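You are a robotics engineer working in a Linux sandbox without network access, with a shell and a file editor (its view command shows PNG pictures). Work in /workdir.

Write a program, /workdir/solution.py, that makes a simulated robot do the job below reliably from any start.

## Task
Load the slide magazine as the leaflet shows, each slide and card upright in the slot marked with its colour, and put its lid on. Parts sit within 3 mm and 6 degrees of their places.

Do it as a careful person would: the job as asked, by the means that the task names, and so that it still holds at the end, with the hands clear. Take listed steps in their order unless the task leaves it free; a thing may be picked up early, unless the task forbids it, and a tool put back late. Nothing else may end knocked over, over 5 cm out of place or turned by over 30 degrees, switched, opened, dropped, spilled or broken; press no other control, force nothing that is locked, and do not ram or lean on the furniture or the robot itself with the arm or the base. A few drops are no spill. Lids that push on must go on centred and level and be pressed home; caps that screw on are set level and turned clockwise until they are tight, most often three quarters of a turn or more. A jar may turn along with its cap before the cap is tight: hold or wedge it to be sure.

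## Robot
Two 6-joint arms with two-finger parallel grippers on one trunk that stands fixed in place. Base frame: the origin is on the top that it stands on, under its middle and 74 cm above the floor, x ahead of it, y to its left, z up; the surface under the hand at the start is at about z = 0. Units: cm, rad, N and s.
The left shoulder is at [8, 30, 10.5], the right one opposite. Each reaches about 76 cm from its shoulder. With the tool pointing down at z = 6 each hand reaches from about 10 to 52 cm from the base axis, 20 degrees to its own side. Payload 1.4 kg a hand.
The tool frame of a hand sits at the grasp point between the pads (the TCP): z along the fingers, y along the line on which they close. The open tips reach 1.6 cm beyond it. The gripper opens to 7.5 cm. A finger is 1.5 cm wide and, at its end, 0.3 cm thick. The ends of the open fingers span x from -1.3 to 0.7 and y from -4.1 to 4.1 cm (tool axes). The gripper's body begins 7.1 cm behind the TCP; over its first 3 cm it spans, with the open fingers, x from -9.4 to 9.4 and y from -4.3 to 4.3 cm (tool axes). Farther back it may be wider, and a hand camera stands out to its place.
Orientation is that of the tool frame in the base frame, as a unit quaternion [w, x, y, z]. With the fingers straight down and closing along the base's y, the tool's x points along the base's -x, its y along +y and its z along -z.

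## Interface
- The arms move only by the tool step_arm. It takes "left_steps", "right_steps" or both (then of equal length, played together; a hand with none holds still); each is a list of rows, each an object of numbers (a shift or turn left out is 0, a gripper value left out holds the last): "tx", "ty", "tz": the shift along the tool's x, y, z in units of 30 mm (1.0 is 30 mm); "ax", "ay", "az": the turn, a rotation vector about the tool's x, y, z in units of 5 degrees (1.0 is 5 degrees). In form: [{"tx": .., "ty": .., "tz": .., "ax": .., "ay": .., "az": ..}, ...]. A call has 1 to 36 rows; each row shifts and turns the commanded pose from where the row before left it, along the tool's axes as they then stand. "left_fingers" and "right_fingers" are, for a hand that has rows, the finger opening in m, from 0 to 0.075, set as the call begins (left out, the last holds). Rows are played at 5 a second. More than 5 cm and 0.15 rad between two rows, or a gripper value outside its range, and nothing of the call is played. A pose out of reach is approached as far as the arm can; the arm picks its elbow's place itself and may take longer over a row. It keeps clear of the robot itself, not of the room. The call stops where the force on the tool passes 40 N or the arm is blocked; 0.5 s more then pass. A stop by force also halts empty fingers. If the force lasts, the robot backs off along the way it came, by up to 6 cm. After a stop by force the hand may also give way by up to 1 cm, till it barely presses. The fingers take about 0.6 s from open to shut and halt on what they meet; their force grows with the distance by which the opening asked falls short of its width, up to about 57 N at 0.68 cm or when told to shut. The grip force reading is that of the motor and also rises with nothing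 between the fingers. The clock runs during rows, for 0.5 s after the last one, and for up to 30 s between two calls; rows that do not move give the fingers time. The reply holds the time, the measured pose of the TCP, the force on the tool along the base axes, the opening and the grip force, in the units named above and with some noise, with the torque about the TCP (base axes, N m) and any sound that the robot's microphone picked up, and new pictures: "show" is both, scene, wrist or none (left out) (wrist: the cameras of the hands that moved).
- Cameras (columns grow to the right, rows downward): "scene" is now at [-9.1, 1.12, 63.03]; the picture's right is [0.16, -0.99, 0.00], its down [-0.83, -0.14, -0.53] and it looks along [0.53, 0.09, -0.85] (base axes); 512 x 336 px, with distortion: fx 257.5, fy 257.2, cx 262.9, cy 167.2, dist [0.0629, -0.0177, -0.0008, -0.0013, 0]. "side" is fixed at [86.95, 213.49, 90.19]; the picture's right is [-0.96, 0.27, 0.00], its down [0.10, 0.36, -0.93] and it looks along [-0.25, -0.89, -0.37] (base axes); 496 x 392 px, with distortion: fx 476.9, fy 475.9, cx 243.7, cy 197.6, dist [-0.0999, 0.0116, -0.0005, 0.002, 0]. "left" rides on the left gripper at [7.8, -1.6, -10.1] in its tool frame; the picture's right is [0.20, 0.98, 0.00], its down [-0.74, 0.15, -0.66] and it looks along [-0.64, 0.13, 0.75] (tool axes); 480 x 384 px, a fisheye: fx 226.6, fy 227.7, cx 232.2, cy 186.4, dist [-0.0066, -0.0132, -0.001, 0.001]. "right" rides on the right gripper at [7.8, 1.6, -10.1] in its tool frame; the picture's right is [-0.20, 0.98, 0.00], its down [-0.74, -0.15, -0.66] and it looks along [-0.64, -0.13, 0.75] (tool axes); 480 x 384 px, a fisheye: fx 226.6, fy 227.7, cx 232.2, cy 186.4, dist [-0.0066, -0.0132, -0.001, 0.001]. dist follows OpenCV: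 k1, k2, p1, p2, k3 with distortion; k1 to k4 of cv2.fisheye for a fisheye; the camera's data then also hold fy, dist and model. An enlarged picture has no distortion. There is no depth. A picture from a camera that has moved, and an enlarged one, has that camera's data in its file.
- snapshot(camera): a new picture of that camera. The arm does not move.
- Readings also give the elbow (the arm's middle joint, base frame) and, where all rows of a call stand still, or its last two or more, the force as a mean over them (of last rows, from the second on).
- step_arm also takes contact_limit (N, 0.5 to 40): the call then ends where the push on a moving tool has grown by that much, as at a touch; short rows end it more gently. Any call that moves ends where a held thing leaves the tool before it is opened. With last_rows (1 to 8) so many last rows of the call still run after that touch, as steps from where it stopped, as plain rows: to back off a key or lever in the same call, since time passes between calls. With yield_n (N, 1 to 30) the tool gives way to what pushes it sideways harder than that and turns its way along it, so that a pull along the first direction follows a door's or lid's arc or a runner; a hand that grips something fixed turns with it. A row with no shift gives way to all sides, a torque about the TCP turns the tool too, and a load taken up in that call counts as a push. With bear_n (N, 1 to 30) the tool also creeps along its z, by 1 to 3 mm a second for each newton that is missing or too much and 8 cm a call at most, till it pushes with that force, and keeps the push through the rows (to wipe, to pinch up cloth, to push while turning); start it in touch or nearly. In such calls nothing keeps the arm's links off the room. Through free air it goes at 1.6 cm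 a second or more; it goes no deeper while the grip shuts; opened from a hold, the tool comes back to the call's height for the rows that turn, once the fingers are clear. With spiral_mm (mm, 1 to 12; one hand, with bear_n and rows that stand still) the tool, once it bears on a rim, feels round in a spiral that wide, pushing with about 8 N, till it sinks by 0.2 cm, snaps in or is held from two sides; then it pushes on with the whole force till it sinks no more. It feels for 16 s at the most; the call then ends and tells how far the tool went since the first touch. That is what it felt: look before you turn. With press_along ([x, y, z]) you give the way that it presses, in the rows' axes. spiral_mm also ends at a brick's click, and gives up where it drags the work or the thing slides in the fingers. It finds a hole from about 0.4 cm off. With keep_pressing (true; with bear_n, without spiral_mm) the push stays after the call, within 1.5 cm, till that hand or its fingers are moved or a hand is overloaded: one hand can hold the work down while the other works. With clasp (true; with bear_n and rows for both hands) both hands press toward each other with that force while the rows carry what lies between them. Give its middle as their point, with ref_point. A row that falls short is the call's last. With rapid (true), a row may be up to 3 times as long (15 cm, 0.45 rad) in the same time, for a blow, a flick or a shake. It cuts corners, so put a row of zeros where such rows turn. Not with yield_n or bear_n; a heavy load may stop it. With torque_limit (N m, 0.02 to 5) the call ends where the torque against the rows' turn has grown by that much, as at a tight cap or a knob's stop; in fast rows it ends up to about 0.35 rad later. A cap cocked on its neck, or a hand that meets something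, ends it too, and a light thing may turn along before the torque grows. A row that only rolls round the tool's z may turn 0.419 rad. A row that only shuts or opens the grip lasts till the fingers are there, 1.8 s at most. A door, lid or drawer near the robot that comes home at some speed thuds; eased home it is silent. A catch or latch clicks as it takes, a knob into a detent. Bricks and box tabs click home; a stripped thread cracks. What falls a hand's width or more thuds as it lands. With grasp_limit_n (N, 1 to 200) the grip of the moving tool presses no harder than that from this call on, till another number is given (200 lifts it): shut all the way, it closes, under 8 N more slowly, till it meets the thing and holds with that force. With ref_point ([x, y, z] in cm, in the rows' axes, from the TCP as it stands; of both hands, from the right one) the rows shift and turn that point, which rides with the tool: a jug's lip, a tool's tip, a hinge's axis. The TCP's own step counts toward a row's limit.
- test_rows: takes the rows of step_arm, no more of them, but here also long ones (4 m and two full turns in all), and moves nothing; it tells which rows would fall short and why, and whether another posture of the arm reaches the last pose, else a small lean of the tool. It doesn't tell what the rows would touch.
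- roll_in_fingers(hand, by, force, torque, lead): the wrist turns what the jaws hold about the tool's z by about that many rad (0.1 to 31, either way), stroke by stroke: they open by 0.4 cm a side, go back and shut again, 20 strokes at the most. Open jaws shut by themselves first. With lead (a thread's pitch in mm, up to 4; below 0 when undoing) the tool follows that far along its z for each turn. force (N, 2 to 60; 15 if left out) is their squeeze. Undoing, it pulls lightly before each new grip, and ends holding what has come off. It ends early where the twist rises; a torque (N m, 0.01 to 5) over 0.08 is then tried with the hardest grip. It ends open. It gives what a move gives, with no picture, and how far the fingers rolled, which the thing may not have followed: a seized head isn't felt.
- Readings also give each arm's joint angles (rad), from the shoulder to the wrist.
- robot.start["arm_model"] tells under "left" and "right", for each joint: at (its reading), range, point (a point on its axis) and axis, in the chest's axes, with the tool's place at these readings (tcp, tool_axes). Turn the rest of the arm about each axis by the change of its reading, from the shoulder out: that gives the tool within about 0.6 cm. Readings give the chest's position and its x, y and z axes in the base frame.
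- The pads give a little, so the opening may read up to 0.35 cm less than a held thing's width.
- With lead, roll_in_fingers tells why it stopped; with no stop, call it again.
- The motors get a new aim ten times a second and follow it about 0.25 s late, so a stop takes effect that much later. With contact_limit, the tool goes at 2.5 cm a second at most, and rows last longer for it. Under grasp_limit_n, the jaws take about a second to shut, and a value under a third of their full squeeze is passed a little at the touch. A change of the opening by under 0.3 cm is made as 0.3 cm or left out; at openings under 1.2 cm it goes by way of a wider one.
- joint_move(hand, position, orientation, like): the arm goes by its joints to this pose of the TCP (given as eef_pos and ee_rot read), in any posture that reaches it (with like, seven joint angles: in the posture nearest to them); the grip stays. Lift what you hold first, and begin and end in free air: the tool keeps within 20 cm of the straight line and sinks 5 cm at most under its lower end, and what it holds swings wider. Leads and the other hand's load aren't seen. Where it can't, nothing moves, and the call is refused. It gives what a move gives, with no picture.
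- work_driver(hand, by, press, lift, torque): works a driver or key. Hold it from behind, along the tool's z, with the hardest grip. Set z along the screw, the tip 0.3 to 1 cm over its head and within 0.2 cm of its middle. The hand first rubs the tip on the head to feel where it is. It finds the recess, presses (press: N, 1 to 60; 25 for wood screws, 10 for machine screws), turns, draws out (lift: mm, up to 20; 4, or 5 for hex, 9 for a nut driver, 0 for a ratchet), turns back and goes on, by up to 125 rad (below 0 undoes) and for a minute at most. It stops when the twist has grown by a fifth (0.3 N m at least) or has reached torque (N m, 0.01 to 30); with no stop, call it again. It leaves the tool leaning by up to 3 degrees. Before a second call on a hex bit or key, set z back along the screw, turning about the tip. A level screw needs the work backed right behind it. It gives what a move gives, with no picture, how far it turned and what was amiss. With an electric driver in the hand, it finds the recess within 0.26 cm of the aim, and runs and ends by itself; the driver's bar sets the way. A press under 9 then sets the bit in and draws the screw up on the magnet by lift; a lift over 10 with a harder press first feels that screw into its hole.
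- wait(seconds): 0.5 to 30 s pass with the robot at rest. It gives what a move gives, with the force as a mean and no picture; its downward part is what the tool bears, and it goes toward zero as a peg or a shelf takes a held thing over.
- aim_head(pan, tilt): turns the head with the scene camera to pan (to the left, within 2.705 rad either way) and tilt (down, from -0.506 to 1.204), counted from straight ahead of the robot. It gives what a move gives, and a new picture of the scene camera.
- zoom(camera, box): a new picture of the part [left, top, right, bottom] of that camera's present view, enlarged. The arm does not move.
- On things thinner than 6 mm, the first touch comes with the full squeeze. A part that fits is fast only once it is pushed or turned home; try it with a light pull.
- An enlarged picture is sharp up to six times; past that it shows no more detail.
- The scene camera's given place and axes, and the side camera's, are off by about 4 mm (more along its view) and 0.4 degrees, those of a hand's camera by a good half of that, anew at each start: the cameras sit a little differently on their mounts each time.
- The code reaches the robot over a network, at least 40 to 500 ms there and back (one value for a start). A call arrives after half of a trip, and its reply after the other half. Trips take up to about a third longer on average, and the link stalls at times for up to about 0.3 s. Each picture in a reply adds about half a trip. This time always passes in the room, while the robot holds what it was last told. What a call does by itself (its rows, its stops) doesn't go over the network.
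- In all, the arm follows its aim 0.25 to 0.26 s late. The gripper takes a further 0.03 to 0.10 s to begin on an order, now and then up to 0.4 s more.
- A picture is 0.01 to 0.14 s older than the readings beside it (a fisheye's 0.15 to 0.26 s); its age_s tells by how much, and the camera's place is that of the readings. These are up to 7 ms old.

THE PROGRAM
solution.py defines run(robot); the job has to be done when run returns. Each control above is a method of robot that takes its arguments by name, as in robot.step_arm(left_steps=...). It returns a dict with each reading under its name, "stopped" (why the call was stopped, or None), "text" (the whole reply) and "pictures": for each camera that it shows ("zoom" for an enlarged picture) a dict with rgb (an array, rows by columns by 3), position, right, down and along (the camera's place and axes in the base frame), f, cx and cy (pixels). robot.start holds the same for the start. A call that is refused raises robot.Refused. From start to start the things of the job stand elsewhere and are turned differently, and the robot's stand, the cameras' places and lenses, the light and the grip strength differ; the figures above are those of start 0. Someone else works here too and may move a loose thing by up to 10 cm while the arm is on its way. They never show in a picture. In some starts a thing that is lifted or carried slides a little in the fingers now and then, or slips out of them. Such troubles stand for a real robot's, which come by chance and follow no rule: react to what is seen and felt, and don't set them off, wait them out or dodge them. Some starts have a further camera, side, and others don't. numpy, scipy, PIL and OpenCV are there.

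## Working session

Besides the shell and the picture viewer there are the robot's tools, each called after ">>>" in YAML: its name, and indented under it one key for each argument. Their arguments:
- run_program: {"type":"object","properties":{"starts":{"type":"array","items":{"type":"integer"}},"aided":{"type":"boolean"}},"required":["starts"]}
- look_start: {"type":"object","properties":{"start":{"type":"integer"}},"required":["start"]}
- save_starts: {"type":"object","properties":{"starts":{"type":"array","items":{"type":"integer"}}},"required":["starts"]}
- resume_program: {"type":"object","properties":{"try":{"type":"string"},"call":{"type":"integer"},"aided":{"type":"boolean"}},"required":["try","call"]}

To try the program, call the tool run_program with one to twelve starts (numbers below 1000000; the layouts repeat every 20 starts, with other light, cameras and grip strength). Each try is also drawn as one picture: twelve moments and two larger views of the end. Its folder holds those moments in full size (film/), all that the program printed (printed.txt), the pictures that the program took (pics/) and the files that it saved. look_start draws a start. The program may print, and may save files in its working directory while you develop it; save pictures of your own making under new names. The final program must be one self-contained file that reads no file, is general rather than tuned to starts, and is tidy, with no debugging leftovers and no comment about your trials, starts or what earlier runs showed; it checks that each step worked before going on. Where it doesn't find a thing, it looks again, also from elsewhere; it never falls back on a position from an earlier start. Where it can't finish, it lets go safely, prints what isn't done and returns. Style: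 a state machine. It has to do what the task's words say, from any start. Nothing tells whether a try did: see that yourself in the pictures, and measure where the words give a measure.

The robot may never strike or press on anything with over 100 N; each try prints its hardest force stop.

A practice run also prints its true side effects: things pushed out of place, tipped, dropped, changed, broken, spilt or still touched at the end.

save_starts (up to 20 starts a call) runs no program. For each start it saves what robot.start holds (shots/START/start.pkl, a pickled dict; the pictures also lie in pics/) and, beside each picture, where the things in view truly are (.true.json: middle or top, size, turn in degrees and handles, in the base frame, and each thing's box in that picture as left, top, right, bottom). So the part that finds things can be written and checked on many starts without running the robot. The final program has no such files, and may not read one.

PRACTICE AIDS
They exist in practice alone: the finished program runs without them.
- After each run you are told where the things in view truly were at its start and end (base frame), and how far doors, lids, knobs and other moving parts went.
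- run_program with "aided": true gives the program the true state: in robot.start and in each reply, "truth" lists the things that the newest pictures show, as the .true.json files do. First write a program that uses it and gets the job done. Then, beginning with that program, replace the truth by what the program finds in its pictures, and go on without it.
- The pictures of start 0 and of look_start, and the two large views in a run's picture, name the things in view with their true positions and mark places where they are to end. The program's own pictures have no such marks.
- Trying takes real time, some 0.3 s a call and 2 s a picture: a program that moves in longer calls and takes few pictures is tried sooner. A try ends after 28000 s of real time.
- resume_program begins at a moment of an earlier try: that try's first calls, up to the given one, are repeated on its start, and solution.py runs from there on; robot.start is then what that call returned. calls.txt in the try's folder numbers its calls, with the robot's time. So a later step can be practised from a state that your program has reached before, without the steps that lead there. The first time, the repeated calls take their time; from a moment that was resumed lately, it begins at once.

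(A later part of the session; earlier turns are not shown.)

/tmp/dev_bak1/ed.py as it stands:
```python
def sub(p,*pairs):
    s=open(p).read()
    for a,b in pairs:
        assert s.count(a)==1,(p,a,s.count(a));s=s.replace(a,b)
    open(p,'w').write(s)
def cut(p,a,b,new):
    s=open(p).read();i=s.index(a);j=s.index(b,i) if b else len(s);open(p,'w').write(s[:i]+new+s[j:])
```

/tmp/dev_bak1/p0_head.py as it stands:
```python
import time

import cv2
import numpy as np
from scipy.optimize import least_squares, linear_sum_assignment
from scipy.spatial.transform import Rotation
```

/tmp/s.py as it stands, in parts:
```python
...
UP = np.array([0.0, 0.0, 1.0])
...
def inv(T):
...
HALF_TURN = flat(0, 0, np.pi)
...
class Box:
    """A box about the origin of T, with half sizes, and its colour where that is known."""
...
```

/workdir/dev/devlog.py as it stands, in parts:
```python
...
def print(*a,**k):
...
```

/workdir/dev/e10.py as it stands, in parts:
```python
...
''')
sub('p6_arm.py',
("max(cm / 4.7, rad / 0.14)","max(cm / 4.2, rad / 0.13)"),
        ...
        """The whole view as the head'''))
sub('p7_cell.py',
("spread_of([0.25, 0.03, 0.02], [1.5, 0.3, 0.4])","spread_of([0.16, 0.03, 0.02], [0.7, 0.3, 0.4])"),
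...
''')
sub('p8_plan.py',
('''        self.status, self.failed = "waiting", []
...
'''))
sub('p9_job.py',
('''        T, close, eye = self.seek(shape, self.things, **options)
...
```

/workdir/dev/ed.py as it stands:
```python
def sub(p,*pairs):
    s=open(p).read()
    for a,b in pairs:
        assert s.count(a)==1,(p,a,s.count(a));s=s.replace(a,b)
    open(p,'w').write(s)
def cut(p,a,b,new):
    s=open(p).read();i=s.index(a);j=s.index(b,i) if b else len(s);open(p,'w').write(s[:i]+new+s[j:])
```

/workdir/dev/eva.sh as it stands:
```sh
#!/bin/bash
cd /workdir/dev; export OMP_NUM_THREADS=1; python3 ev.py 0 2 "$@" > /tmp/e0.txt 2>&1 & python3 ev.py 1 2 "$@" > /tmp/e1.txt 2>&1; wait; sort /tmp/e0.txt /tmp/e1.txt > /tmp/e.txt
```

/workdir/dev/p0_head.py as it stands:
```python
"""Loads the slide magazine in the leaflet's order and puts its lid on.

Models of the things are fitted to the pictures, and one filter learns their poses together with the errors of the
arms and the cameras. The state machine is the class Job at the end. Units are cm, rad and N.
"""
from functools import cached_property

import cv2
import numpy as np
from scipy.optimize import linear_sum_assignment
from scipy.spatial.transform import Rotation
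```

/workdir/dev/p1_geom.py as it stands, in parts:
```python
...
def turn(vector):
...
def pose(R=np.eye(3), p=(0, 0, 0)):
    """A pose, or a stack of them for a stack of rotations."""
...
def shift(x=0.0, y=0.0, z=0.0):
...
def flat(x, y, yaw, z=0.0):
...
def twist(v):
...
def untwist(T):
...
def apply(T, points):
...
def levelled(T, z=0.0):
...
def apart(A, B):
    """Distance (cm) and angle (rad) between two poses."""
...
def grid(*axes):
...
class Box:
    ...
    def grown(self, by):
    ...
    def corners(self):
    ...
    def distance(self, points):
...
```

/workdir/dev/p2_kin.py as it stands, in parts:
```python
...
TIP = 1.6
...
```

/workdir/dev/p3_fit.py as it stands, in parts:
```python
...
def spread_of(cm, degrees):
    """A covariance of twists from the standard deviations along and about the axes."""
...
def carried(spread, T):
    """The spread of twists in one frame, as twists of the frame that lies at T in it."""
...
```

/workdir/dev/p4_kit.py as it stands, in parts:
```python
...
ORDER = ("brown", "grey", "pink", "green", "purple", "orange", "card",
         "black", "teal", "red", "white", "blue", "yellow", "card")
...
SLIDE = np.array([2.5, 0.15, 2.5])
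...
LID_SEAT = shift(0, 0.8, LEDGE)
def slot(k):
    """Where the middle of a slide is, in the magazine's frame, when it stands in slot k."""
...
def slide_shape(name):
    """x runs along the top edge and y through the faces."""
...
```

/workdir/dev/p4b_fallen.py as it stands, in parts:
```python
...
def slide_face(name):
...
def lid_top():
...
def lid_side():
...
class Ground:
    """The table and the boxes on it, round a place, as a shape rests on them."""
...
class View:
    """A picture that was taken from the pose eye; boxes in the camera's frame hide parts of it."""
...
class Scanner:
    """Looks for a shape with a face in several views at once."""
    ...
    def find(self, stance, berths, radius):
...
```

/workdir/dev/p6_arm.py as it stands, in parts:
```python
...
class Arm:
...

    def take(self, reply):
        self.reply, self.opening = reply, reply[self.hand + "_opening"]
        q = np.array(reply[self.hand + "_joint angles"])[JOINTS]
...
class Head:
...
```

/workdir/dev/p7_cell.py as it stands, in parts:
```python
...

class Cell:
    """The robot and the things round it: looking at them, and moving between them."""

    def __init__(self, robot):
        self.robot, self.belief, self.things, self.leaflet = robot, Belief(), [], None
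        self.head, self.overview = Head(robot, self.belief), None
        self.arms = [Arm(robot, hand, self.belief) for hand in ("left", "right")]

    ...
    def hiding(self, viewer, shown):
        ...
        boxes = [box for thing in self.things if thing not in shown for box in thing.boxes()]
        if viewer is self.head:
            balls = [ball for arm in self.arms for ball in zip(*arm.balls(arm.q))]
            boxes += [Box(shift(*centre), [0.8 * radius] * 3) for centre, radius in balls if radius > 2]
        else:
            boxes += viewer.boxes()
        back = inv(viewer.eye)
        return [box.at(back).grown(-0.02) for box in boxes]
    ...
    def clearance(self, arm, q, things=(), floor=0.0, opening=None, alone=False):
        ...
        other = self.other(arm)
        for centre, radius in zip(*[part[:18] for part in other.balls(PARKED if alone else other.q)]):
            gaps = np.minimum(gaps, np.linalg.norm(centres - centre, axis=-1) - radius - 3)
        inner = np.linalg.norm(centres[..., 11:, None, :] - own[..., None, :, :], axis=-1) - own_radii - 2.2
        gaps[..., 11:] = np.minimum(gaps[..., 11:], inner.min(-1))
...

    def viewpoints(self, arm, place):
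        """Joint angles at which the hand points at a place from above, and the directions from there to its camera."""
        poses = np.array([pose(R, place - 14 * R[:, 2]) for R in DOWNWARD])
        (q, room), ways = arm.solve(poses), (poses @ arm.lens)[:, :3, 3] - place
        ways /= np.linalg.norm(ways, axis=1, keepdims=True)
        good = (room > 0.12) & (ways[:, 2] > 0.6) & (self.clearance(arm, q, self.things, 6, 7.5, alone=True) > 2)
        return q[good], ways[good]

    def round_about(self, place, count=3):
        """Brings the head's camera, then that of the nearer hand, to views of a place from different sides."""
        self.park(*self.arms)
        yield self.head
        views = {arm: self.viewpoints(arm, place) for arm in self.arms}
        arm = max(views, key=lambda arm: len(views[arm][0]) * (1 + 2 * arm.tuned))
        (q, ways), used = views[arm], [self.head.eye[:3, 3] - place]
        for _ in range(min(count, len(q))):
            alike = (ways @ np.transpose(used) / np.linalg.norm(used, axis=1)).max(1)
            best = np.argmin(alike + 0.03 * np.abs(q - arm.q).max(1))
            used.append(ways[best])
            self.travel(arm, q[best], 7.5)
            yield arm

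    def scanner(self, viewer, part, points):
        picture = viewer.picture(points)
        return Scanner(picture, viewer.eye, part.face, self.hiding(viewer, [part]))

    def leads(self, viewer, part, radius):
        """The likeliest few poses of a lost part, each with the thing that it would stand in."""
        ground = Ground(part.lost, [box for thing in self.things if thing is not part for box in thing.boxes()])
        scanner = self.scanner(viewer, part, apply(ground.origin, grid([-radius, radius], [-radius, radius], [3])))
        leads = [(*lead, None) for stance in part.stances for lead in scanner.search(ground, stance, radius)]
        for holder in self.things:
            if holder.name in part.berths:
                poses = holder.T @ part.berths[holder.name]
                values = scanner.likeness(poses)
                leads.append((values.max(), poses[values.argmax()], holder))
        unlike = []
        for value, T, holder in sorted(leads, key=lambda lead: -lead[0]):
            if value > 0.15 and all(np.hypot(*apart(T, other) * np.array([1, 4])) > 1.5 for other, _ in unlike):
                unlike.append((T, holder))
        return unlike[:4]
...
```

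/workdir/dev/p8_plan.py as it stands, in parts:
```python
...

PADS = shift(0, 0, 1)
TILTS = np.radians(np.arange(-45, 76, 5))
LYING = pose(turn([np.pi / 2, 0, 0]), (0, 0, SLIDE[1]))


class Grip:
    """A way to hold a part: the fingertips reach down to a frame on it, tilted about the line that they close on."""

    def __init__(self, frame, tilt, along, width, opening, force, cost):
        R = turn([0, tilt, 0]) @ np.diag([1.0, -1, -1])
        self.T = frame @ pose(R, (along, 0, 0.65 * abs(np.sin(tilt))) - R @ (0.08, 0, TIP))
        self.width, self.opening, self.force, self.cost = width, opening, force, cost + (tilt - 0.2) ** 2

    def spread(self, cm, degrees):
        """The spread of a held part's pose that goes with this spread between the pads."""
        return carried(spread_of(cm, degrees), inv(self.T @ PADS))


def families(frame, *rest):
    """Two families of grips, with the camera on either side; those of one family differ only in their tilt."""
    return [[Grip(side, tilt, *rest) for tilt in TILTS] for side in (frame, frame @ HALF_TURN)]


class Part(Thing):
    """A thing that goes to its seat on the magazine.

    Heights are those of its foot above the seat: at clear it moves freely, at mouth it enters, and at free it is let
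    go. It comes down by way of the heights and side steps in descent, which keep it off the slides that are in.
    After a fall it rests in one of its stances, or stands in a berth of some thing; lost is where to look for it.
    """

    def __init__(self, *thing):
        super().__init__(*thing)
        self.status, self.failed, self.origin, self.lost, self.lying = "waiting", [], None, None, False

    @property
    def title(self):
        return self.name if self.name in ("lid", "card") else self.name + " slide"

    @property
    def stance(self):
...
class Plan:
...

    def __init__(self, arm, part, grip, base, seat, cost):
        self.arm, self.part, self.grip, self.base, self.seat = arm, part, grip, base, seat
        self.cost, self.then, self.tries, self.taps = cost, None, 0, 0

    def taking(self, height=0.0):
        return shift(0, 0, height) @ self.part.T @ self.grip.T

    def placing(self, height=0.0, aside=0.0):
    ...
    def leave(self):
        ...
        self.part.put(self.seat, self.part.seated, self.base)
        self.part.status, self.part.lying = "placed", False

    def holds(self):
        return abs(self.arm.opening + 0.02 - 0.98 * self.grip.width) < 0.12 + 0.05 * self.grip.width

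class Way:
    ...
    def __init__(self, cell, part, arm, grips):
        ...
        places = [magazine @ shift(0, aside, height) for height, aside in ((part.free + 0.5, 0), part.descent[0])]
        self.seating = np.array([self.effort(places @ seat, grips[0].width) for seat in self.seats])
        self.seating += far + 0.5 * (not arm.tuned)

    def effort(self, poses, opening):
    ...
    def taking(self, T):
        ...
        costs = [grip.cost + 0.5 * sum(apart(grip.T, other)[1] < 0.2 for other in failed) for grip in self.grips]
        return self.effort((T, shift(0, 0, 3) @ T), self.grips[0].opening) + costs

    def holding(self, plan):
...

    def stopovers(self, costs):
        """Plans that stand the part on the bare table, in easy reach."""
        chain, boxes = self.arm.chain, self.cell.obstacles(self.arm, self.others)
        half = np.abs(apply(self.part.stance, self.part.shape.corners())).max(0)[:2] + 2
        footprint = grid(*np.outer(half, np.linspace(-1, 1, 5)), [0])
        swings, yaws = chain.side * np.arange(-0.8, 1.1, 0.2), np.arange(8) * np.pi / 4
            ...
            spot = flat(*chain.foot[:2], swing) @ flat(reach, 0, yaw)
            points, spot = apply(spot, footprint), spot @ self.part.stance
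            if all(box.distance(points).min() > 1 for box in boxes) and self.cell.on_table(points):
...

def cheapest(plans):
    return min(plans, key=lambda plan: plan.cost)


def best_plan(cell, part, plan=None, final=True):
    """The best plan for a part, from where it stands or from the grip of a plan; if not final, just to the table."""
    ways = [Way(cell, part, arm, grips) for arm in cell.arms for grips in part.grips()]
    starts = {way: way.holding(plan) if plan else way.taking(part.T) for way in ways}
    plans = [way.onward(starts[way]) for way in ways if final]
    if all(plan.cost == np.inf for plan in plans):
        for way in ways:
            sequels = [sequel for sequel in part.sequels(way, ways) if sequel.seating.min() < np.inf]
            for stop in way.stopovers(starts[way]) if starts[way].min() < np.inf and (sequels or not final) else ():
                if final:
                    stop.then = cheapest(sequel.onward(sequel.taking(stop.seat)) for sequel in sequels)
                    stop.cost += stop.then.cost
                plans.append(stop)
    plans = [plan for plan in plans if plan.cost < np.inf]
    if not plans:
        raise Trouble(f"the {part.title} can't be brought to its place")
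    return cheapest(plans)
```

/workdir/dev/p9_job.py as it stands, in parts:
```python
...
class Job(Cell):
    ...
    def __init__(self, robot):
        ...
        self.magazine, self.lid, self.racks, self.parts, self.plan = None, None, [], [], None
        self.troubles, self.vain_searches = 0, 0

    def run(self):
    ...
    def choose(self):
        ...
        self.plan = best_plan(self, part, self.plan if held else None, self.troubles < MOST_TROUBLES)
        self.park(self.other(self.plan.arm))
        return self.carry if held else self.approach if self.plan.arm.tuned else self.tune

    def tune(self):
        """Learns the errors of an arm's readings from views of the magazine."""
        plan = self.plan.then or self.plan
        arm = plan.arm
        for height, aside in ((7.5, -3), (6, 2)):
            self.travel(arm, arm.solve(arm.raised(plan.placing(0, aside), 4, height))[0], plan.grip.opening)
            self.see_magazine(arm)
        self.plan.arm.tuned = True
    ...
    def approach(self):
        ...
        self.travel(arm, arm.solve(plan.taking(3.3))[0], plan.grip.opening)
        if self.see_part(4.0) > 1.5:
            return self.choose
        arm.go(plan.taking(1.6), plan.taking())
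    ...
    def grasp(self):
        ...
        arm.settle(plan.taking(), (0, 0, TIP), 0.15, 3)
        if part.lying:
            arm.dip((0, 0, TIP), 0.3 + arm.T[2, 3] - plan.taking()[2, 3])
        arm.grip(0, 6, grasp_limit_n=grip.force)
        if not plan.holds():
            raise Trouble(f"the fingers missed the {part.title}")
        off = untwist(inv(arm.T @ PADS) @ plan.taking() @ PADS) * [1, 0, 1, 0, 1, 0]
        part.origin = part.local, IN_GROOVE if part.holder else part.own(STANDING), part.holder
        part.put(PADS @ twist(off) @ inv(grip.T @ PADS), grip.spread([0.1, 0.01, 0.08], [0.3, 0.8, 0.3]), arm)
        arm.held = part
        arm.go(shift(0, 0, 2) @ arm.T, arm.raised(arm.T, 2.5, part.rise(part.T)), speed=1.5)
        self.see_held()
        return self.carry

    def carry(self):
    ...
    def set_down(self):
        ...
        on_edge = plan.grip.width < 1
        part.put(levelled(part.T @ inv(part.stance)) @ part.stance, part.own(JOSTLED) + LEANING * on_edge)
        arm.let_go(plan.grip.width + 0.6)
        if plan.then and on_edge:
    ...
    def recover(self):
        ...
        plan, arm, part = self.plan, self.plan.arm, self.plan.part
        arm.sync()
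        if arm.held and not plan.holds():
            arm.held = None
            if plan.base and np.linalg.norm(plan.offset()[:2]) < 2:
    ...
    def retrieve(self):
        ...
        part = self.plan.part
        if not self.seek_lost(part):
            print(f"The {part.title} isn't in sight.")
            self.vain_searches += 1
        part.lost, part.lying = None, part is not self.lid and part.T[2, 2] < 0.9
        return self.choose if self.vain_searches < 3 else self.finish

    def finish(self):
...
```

```bash
cd /workdir/dev; mkdir -p /workdir/bak2; cp p[0-9]*.py /workdir/bak2/; cat > /tmp/e.py <<'E'
import sys;sys.path.insert(0,'/workdir/dev')
from ed import *
# ---- arm
sub('p6_arm.py',('''    def take(self, reply):
''','''    def distrust(self):
        """Allows for the larger errors of its readings in an unusual posture."""
        self.belief.loosen(self.keys[1], 12 * WOBBLE)

    def take(self, reply):
'''))
# ---- cell
sub('p7_cell.py',('''        self.head, self.overview = Head(robot, self.belief), None
''','''        self.head, self.overview, self.random = Head(robot, self.belief), None, np.random.default_rng(0)
'''),('''        if viewer is self.head:
            balls = [ball for arm in self.arms for ball in zip(*arm.balls(arm.q))]
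            boxes += [Box(shift(*centre), [0.8 * radius] * 3) for centre, radius in balls if radius > 2]
        else:
            boxes += viewer.boxes()
''','''        if viewer is self.head:
            balls = [ball for arm in self.arms for ball in zip(*arm.balls(arm.q))]
            boxes += [Box(shift(*centre), [0.8 * radius] * 3) for centre, radius in balls if radius > 2]
        else:
            boxes += [box for arm in self.arms if arm is viewer or arm.held in shown for box in arm.boxes()]
'''),('''        for centre, radius in zip(*[part[:18] for part in other.balls(PARKED if alone else other.q)]):
            gaps = np.minimum(gaps, np.linalg.norm(centres - centre, axis=-1) - radius - 3)
''','''        for centre, radius in zip(*other.balls(PARKED if alone else other.q)):
            if (centre > low - radius).all() and (centre < high + radius).all():
                gaps = np.minimum(gaps, np.linalg.norm(centres - centre, axis=-1) - radius - berth(radius, radii))
'''),('''class Cell:
''','''def berth(radius, other):
    """The room that is kept between two balls of different arms; it is least between their fingertips."""
    return 0.35 * (radius + other)


class Cell:
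'''))
cut('p7_cell.py','    def viewpoints(self','\n\n\n\n\n' if 0 else None,'''    def viewpoints(self, arm, place):
        """Joint angles at which the hand points at a place from above, and the directions from there to its camera."""
        poses = np.array([pose(R, place - back * R[:, 2]) for R in DOWNWARD for back in (14, 20)])
        (q, room), ways = arm.solve(poses), (poses @ arm.lens)[:, :3, 3] - place
        ways /= np.linalg.norm(ways, axis=1, keepdims=True)
        good = (room > 0.12) & (ways[:, 2] > 0.6) & (self.clearance(arm, q, self.things, 6, 7.5, alone=True) > 2)
        return q[good], ways[good]

    def round_about(self, place):
        """Brings the head's camera, then that of the nearer hand, to views of a place from different sides."""
        self.park(*self.arms)
        yield self.head
        views = {arm: self.viewpoints(arm, place) for arm in self.arms}
        arm = max(views, key=lambda arm: len(views[arm][0]) * (1 + 2 * arm.tuned))
        (q, ways), used = views[arm], [self.head.eye[:3, 3] - place]
        for _ in range(min(4, len(q))):
            alike = (ways @ np.transpose(used) / np.linalg.norm(used, axis=1)).max(1)
            best = np.argmin(alike + 0.03 * np.abs(q - arm.q).max(1))
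            used.append(ways[best])
            self.travel(arm, q[best], 7.5)
            arm.distrust()
            yield arm

    def berths(self, part):
        """The poses in which a part may stand in other things, each with that thing."""
        return [(holder.T @ T, holder) for holder in self.things for T in part.berths.get(holder.name, ())]

    def scan(self, part, place, radius):
        """How surely a lost part rests within a radius of a place, and its pose there."""
        place, others, views = np.r_[place[:2], 2], [thing for thing in self.things if thing is not part], []
        for viewer in self.round_about(place):
            picture = viewer.picture(place + radius * grid([-0.8, 0.8], [-0.8, 0.8], [0]))
            for thing in others:
                if not thing.holder and thing.boxes()[0].distance(place) < radius:
                    self.see(viewer, picture, thing, 0.35)
            views.append(View(picture, viewer.eye, self.hiding(viewer, [part])))
        ground = Ground(place, [box for thing in others for box in thing.boxes()], part.shape)
        berths = np.array([T for T, _ in self.berths(part) if np.linalg.norm(T[:3, 3] - place) < radius + 2])
        finds = [Scanner(part.shape, face, views, ground).find(stance, berths, radius) for stance, face in part.stances]
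        return max(finds, key=lambda find: find[0])

    def seek_lost(self, part):
        """Looks for a part where it was lost and then farther off; gives its pose if it was found."""
        finds, radius = [], 8 + part.shape.corners().max()
        for place in [part.lost] + [part.lost + flat(0, 0, k * np.pi / 3)[:3, 0] * 1.5 * radius for k in range(6)]:
            sureness, T = self.scan(part, place, radius)
            if sureness > 0.06 and (sureness < 0.25 or np.hypot(*(T[:2, 3] - place[:2])) > 0.7 * radius):
                finds.append(self.scan(part, T[:3, 3], 0.65 * radius))
            finds.append((sureness, T))
            sureness, T = max(finds, key=lambda find: find[0])
            if sureness > 0.14:
                break
        return T if sureness > 0.07 else None

    def lay(self, part, T):
        """Takes a part to rest at about the pose T: in a berth or flat on the table, if it nearly does."""
        stances = [stance @ way for stance, face in part.stances for way in face.turns]
        rests = self.berths(part) + [(levelled(T @ inv(stance)) @ stance, None) for stance in stances]
        rest, holder = min(rests, key=lambda rest: np.hypot(*apart(rest[0], T) * np.array([1, 4])))
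        if (np.array(apart(rest, T)) > (0.7, 0.14)).any():
            part.put(T, spread_of(0.3, 3))
        elif holder:
            part.put(inv(holder.T) @ rest, 4 * IN_GROOVE, holder)
        else:
            part.put(rest, carried(spread_of([0.3, 0.3, 0.05], [1, 1, 3]), pose(rest[:3, :3])))
''')
# ---- plans
cut('p8_plan.py','PADS = shift','    def __init__(self, arm, part, grip, base','''PADS = shift(0, 0, 1)
TILTS = np.radians(np.arange(-45, 76, 5))
STANDING_UP, LYING = shift(z=SLIDE[2]), pose(turn([np.pi / 2, 0, 0]), (0, 0, SLIDE[1]))
ON_ITS_SIDE = pose(turn([0, np.pi / 2, 0]), (-2.8, 0, 3.3))


class Grip:
    """A way to hold a part that is in some stance on the table.

    The fingertips reach down to a frame above the table, tilted about the line that they close on.
    """

    def __init__(self, stance, frame, tilt, width, opening, force, cost):
        R = turn([0, tilt, 0]) @ np.diag([1.0, -1, -1])
        self.T = inv(stance) @ frame @ pose(R, 0.65 * abs(np.sin(tilt)) * UP - R @ (0.08, 0, TIP))
        self.stance, self.upright = stance, stance[2, 2] > 0.9
        self.width, self.opening, self.force, self.cost = width, opening, force, cost + (tilt - 0.2) ** 2

    def spread(self, cm, degrees):
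        """The spread of a held part's pose that goes with this spread between the pads."""
        return carried(spread_of(cm, degrees), inv(self.T @ PADS))

    def lifted(self, T, height):
        """The part's pose T, raised as nearly straight up as the gap between the fingers leads."""
        across = (T @ self.T)[:3, 1]
        return shift(*height * (UP - across[2] * across) / np.sqrt(1.0001 - across[2] ** 2)) @ T


def families(stance, frame, *rest, along=0.0):
    """Two families of grips, with the camera on either side; those of one family differ only in their tilt."""
    return [[Grip(stance, side @ shift(along), tilt, *rest) for tilt in TILTS] for side in (frame, frame @ HALF_TURN)]


class Part(Thing):
    """A thing that goes to its seat on the magazine.

    Heights are those of its foot above the seat: at clear it moves freely, at mouth it enters, and at free it is let
    go. It comes down by way of the heights and side steps in descent, which keep it off the slides that are in.
    After a fall it rests in about one of its stances, or stands in a berth of some thing; lost is where to look for it.
    """

    def __init__(self, *thing):
        super().__init__(*thing)
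        self.status, self.failed, self.origin, self.lost, self.fallen = "waiting", [], None, None, False

    @property
    def title(self):
        return self.name if self.name in ("lid", "card") else self.name + " slide"

    def surroundings(self, margin):
        return apply(self.T, self.shape.boxes[0].grown(margin).corners())

    def rise(self, T):
        """How far it has to be lifted from the pose T to pass over everything."""
        return CRUISE + 0.4 - apply(T, self.shape.corners())[:, 2].min()


class Slide(Part):
    foot, clear, mouth, free, descent = np.array([0, 0, -SLIDE[2]]), 3.7, 2.0, 1.0, ((4.3, -1.4), (3.7, -0.6))
    seating_force, seated = 3, carried(spread_of([0.06, 0.03, 0.03], [1.2, 0.5, 0.5]), shift(0, 0, 1.6))
    berths = {"magazine": np.vstack([slot(k) @ ON_EACH_EDGE for k in range(len(ORDER))]),
              "rack": np.vstack([shift(x, y, z + SLIDE[2]) @ ON_EACH_EDGE
                                 for y, z in GROOVES for x in np.arange(-15, 15, 0.3)])}

    def __init__(self, belief, k, *place):
        super().__init__(belief, ORDER[k], slide_shape(ORDER[k]), *place)
        self.seat, self.stances = slot(k), [(stance, slide_face(self.name)) for stance in (LYING, STANDING_UP)]

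    def sequels(self, way, ways):
        """The ways in which it can be taken on from the table: it only stands between fingers on its faces."""
        return [way] if way.grips[0].width < 1 else []

    def grips(self):
        """By its faces or its sides, at the top or after a fall anywhere; in the magazine, with the fingers close."""
        edges = STANDING_UP @ ON_EACH_EDGE[:4 if self.fallen else 1]
        if isinstance(self.holder, Thing) and self.holder.name == "magazine":
            return [grips for stance in edges for grips in families(stance, shift(z=3.9), 0.3, 1.3, 30, 0)]
        grips, (force, cost) = [], (3, 6) if self.name == "card" else (15, 3)
        for stance in edges:
            grips += families(stance, shift(z=3.9), 0.3, 2.4, 30, 0)
            grips += families(stance, shift(z=3.9), 0.3, 2.4, 30, 0.4, along=1.5)
        grips += families(STANDING_UP, shift(z=3.8) @ QUARTER_TURN, 5.0, 7.0, force, cost)
        tall = np.ptp(self.shape.corners()[:, 2])
        for stance, z in product((LYING, LYING @ HALF_TURN) if self.fallen else (), (-0.4, 0.1)):
            for y in (-1.2, 0, 1.2):
                grips += families(stance, flat(0, y, np.pi / 2, z), 5.0, 6.6, force, 3 + z + abs(y) / 3)
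            grips += families(stance, shift(0, SLIDE[2] - tall / 2, z), tall, tall + 1.6, force, 4 + z)
        return grips


class Lid(Part):
    foot, clear, mouth, free, descent, seat = np.zeros(3), 5.6, 1.4, 0.45, ((5.6, 0.0),), LID_SEAT
    seating_force, seated = 25, spread_of([0.04, 0.04, 0.3], [1.5, 2, 0.4])
    stances, berths = [(np.eye(4), lid_top()), (ON_ITS_SIDE, lid_side())], {}

    def sequels(self, way, ways):
        return ways if way.grips[0].upright else []

    def grips(self):
        """By its bar; after a fall also across its upper wall, from the rim to the top."""
        grips = families(np.eye(4), shift(z=5.85) @ QUARTER_TURN, 1.2, 4.0, 50, 0)
        grips += families(np.eye(4), shift(z=5.85), 5.0, 7.5, 50, 0.6)
        for stance, y in product((ON_ITS_SIDE, ON_ITS_SIDE @ HALF_TURN) if self.fallen else (), (-4, 0, 4)):
            grips += families(stance, flat(0, y, np.pi / 2, 5.2), 5.6, 7.5, 30, 1 + abs(y) / 8)
        return grips


class Plan:
    """An arm takes a part by a grip to a seat: on a base, on the table, or in the air. Another plan may follow.

    A plan with no seat just lifts the part.
    """

''')
sub('p8_plan.py',('''        self.cost, self.then, self.tries, self.taps = cost, None, 0, 0
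''','''        self.cost, self.then, self.in_air, self.tries, self.taps = cost, None, False, 0, 0
'''),('''        return shift(0, 0, height) @ self.part.T @ self.grip.T
''','''        return self.grip.lifted(self.part.T, height) @ self.grip.T
'''),('''self.part.status, self.part.lying = "placed", False''','''self.part.status, self.part.fallen = "placed", False'''),
('''        self.seating = np.array([self.effort(places @ seat, grips[0].width) for seat in self.seats])
        self.seating += far + 0.5 * (not arm.tuned)
''','''        self.seating = np.full((2, len(grips)), np.inf)
        if grips[0].upright:
            self.seating = np.array([self.effort(places @ seat, grips[0].width) for seat in self.seats])
            self.seating += far + 0.5 * (not arm.tuned)
'''),('''        return self.effort((T, shift(0, 0, 3) @ T), self.grips[0].opening) + costs
''','''        return self.effort((T, self.grips[0].lifted(T, 3)), self.grips[0].opening) + costs
'''),('''        half = np.abs(apply(self.part.stance, self.part.shape.corners())).max(0)[:2] + 2
''','''        stance = self.grips[0].stance
        half = np.abs(apply(stance, self.part.shape.corners())).max(0)[:2] + 2
'''),('spot @ self.part.stance','spot @ stance'),
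('''    def stopovers(self, costs):
''','''    def lifting(self, costs):
        return Plan(self.arm, self.part, self.grips[costs.argmin()], None, None, costs.min())

    def stopovers(self, costs):
'''))
cut('p8_plan.py','def cheapest(plans):',None,'''def cheapest(plans):
    return min(plans, key=lambda plan: plan.cost)


def meeting_places(cell, giver):
    """Poses of the tool, between the arms, in which an arm can hold a part out and draw back from it; and its joints."""
    poses = pose(Rotation.random(5000, cell.random).as_matrix(), cell.random.uniform([24, -14, 13], [42, 14, 27], (5000, 3)))
    q, room = giver.solve(np.array([poses, poses @ DRAWN_BACK]))
    good = np.flatnonzero((room.min(0) > 0.2) & (poses[:, 2, 2] < 0.2))
    good = good[cell.clearance(giver, q[:, good], cell.things, CRUISE, alone=True).min(0) > 1]
    return poses[good], q[0, good]


def hand_overs(cell, plan, ways):
    """Plans that pass a held part to the other hand: to seat it, or else to hold it for a new grip of the first."""
    giver, taker, part = plan.arm, cell.other(plan.arm), plan.part
    poses, holding = meeting_places(cell, giver)
    (theirs, radii), poses = giver.balls(holding, plan.grip.opening), poses @ part.local
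    for way in [way for way in ways if way.arm is taker and len(poses)]:
        for grip, seating in list(zip(way.grips, way.seating.min(0)))[::2]:
            q, room = taker.solve(np.array([poses @ grip.T, poses @ grip.T @ DRAWN_BACK]))
            costs = np.where(room.min(0) > 0.15, 0.1 / room.min(0) + 0.05 * poses[:, 2, 3], np.inf)
            best = np.argsort(costs)[:min(4, np.isfinite(costs).sum())]
            mine, sizes = taker.balls(q[0, best], grip.opening)
            gaps = np.linalg.norm(mine[:, :, None] - theirs[best, None], axis=-1) - sizes[:, None] - radii
            for k, gap in zip(best, (gaps - berth(sizes[:, None], radii)).min((1, 2), initial=9)):
                if gap > 0 and cell.clearance(taker, q[:, k], cell.things[:0], CRUISE, grip.opening).min() > -99:
                    cost = costs[k] + grip.cost + 0.2 / (gap + 0.2) + min(seating, 10 + 10 * grip.upright)
                    offer = Plan(giver, part, plan.grip, None, poses[k], cost)
                    offer.in_air, offer.then = True, Plan(taker, part, grip, None, None, cost)
                    yield offer


def best_plan(cell, part, plan=None, final=True):
    """The best plan for a part, from where it stands or from the grip of a plan; if not final, just to the table."""
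    ways = [Way(cell, part, arm, grips) for arm in cell.arms for grips in part.grips()]
    starts = {way: way.holding(plan) if plan else way.taking(part.T) for way in ways}
    plans = [way.onward(starts[way]) for way in ways if final]
    if all(plan.cost == np.inf for plan in plans):
        for way in ways:
            sequels = [sequel for sequel in part.sequels(way, ways) if sequel.seating.min() < np.inf]
            for stop in way.stopovers(starts[way]) if starts[way].min() < np.inf and (sequels or not final) else ():
                if final:
                    stop.then = cheapest(sequel.onward(sequel.taking(stop.seat)) for sequel in sequels)
                    stop.cost += stop.then.cost
                plans.append(stop)
    if all(plan.cost == np.inf for plan in plans) and final and min(way.seating.min() for way in ways) < np.inf:
        plans = list(hand_overs(cell, plan, ways)) if plan else [way.lifting(starts[way]) for way in ways]
    plans = [plan for plan in plans if plan.cost < np.inf]
    if not plans:
        raise Trouble(f"the {part.title} can't be brought to its place")
    return cheapest(plans)
''')
sub('p8_plan.py',('PADS = shift(0, 0, 1)','PADS, DRAWN_BACK = shift(0, 0, 1), shift(0, 0, -6)'))
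sub('p0_head.py',('from functools import cached_property\n','from functools import cached_property\nfrom itertools import product\n'))
E
python3 /tmp/e.py; python3 - <<'E'
import numpy as np,scipy
from scipy.spatial.transform import Rotation
print(scipy.__version__,Rotation.random(2,np.random.default_rng(0)).as_quat())
E
cat /tmp/e0.txt /tmp/e1.txt | wc -l
```

```text
1.16.1 [[ 0.18651688 -0.19597346  0.9500471   0.15561606]
 [-0.30849493  0.20824458  0.75098079  0.54542913]]
16
```

```bash
cd /workdir/dev; cat > /tmp/e.py <<'E'
import sys;sys.path.insert(0,'/workdir/dev')
from ed import *
cut('p8_plan.py','def meeting_places','def best_plan','''def meeting_places(cell, giver):
    """Poses of a tool, between the arms, in which it can hold a part out and draw back; and their joint angles."""
    points = cell.random.uniform([24, -14, 13], [42, 14, 27], (5000, 3))
    poses = pose(Rotation.random(len(points), cell.random).as_matrix(), points)
    q, room = giver.solve(np.array([poses, poses @ DRAWN_BACK]))
    good = np.flatnonzero((room.min(0) > 0.2) & (poses[:, 2, 2] < 0.2))
    good = good[cell.clearance(giver, q[:, good], cell.things, CRUISE, alone=True).min(0) > 1]
    return poses[good], q[0, good]


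def hand_overs(cell, plan, ways):
    """Plans that pass a held part to the other hand: to seat it, or else to hold it for a new grip of the first."""
    giver, taker, part = plan.arm, cell.other(plan.arm), plan.part
    poses, holding = meeting_places(cell, giver)
    (theirs, radii), poses = giver.balls(holding, plan.grip.opening), poses @ part.local
    others = [thing for thing in cell.things if thing is not part]
    for way in [way for way in ways if way.arm is taker and len(poses)]:
        for grip, seating in list(zip(way.grips, way.seating.min(0)))[1::2]:
            q, room = taker.solve(np.array([poses @ grip.T, poses @ grip.T @ DRAWN_BACK]))
            costs = np.where(room.min(0) > 0.15, 0.1 / room.min(0) + 0.05 * poses[:, 2, 3], np.inf)
            best = np.argsort(costs)[:6]
            mine, sizes = taker.balls(q[0, best], grip.opening)
            gaps = np.linalg.norm(mine[:, :, None] - theirs[best, None], axis=-1) - sizes[:, None] - radii
            gaps = np.minimum((gaps - berth(sizes[:, None], radii)).min((1, 2)),
                              cell.clearance(taker, q[:, best], others, CRUISE, grip.opening, alone=True).min(0))
            costs = np.where(gaps > 0, costs[best] + 0.3 / (np.abs(gaps) + 0.2), np.inf)
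            cost = costs.min() + grip.cost + min(seating, 10 + 10 * grip.upright)
            offer = Plan(giver, part, plan.grip, None, poses[best[costs.argmin()]], cost)
            offer.in_air, offer.then = True, Plan(taker, part, grip, None, None, cost)
            yield offer


''')
sub('p8_plan.py',('''        edges = STANDING_UP @ ON_EACH_EDGE[:4 if self.fallen else 1]
''','''        edges = STANDING_UP @ ON_EACH_EDGE[:4 if self.loose else 1]
'''),('''(LYING, LYING @ HALF_TURN) if self.fallen else ()''','''(LYING, LYING @ HALF_TURN) if self.loose else ()'''),
('''ON_ITS_SIDE @ HALF_TURN) if self.fallen else ()''','''ON_ITS_SIDE @ HALF_TURN) if self.loose else ()'''),
('''    def surroundings(self, margin):
''','''    @property
    def loose(self):
        """Whether it may be at any turn: it has fallen, or is in a hand."""
        return self.fallen or isinstance(self.holder, Arm)

    def surroundings(self, margin):
'''),('at the top or after a fall anywhere','at the top or, if loose, anywhere'),('By its bar; after a fall also across','By its bar; if loose, also across'))
sub('p9_job.py',('''        self.troubles, self.vain_searches = 0, 0
''','''        self.troubles, self.vain_searches, self.helping = 0, 0, None
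'''),('''        self.park(self.other(self.plan.arm))
        return self.carry if held else self.approach if self.plan.arm.tuned else self.tune
''','''        self.park(self.other(self.plan.arm))
        if not self.plan.arm.tuned and (self.plan.then or self.plan).base:
            return self.tune
        return self.offer if self.plan.in_air else self.carry if held else self.approach
'''),('''        arm = plan.arm
        for height, aside in ((7.5, -3), (6, 2)):
            self.travel(arm, arm.solve(arm.raised(plan.placing(0, aside), 4, height))[0], plan.grip.opening)
''','''        arm, (more, opening) = plan.arm, (3, None) if plan.arm.held else (0, plan.grip.opening)
        for height, aside in ((7.5, -3), (6, 2)):
            self.travel(arm, arm.solve(arm.raised(plan.placing(more, aside), 4, height))[0], opening)
'''),('''        if self.see_part(4.0) > 1.5:
''','''        if plan.part.fallen:
            arm.distrust()
        if self.see_part(4.0) > 1.5:
'''),('''        if part.lying:
            arm.dip((0, 0, TIP), 0.3 + arm.T[2, 3] - plan.taking()[2, 3])
        arm.grip(0, 6, grasp_limit_n=grip.force)
        if not plan.holds():
            raise Trouble(f"the fingers missed the {part.title}")
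        off = untwist(inv(arm.T @ PADS) @ plan.taking() @ PADS) * [1, 0, 1, 0, 1, 0]
        part.origin = part.local, IN_GROOVE if part.holder else part.own(STANDING), part.holder
        part.put(PADS @ twist(off) @ inv(grip.T @ PADS), grip.spread([0.1, 0.01, 0.08], [0.3, 0.8, 0.3]), arm)
        arm.held = part
        arm.go(shift(0, 0, 2) @ arm.T, arm.raised(arm.T, 2.5, part.rise(part.T)), speed=1.5)
        self.see_held()
        return self.carry
''','''        if part is not self.lid and abs(grip.stance[2, 1]) > 0.9:
            arm.dip((0, 0, TIP), 0.4 + arm.T[2, 3] - plan.taking()[2, 3])
        origin = part.local, IN_GROOVE if part.holder else part.own(STANDING), part.holder
        plan.close()
        part.origin = origin
        arm.go(shift(0, 0, 2) @ arm.T, arm.raised(arm.T, 2.5, part.rise(part.T)), speed=1.5)
        self.see_held()
        return self.choose if plan.seat is None else self.carry

    def offer(self):
        """Holds the part out to the other hand, which looks at it from a few sides."""
        plan, part, taking, taker = self.plan, self.plan.part, self.plan.then, self.plan.then.arm
        self.troubles += 1
        self.travel(plan.arm, plan.arm.solve(plan.placing())[0])
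        self.see_held()
        sights = 0
        for aside in (6, -6, 0):
            view = taking.taking() @ shift(y=aside) @ DRAWN_BACK
            if not aside or self.free(taker, view):
                self.travel(taker, taker.solve(view)[0], taking.grip.opening)
                taker.distrust()
                sights += self.see(taker, taker.picture(part.surroundings(2 + taker.doubt)), part, 0.5)
        if not sights:
            raise Trouble(f"the {taker.hand} hand doesn't see the {part.title}")
        return self.take_over

    def take_over(self):
        giving, plan = self.plan, self.plan.then
        arm, part, self.helping = plan.arm, plan.part, plan
        for back in (3, 0):
            arm.go(plan.taking() @ shift(z=-back))
            if not self.see(arm, arm.picture(part.surroundings(1.8)), part, 0.4):
                raise Trouble(f"the {arm.hand} hand doesn't see the {part.title}")
        arm.settle(plan.taking(), (0, 0, TIP), 0.15, 3)
        plan.close()
        self.plan, self.helping, giving.arm.held = plan, giving, None
        self.withdraw()
        self.see_held()
        return self.choose

    def withdraw(self):
        """Opens the hand that has been helping at a part, and draws it back."""
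        arm, opening, self.helping = self.helping.arm, self.helping.grip.opening, None
        arm.let_go(opening)
        arm.go(arm.T @ DRAWN_BACK)
'''),('''        part.put(levelled(part.T @ inv(part.stance)) @ part.stance, part.own(JOSTLED) + LEANING * on_edge)
''','''        part.put(levelled(part.T @ inv(plan.grip.stance)) @ plan.grip.stance, part.own(JOSTLED) + LEANING * on_edge)
'''),('''        arm.sync()
        if arm.held and not plan.holds():
''','''        if self.helping:
            self.helping.arm.sync()
            self.withdraw()
        arm.sync()
        if arm.held and not plan.holds():
'''),('''        if not self.seek_lost(part):
            print(f"The {part.title} isn't in sight.")
            self.vain_searches += 1
        part.lost, part.lying = None, part is not self.lid and part.T[2, 2] < 0.9
        return self.choose if self.vain_searches < 3 else self.finish
''','''        T = self.seek_lost(part)
        if T is None:
            print(f"The {part.title} isn't in sight.")
            self.vain_searches += 1
        else:
            self.lay(part, T)
        part.lost, part.fallen = None, True
        return self.choose if self.vain_searches < 2 else self.finish
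'''))
sub('p8_plan.py',('''    def holds(self):
''','''    def close(self):
        """Shuts the fingers; from now on the part is taken to lie between them."""
        arm, part, grip = self.arm, self.part, self.grip
        arm.grip(0, 6, grasp_limit_n=grip.force)
        if not self.holds():
            raise Trouble(f"the fingers missed the {part.title}")
        off = untwist(inv(arm.T @ PADS) @ self.taking() @ PADS) * [1, 0, 1, 0, 1, 0]
        part.put(PADS @ twist(off) @ inv(grip.T @ PADS), grip.spread([0.1, 0.01, 0.08], [0.3, 0.8, 0.3]), arm)
        arm.held = part

    def holds(self):
'''))
E
python3 /tmp/e.py; cat /tmp/e0.txt /tmp/e1.txt | wc -l
```

```text
21
```

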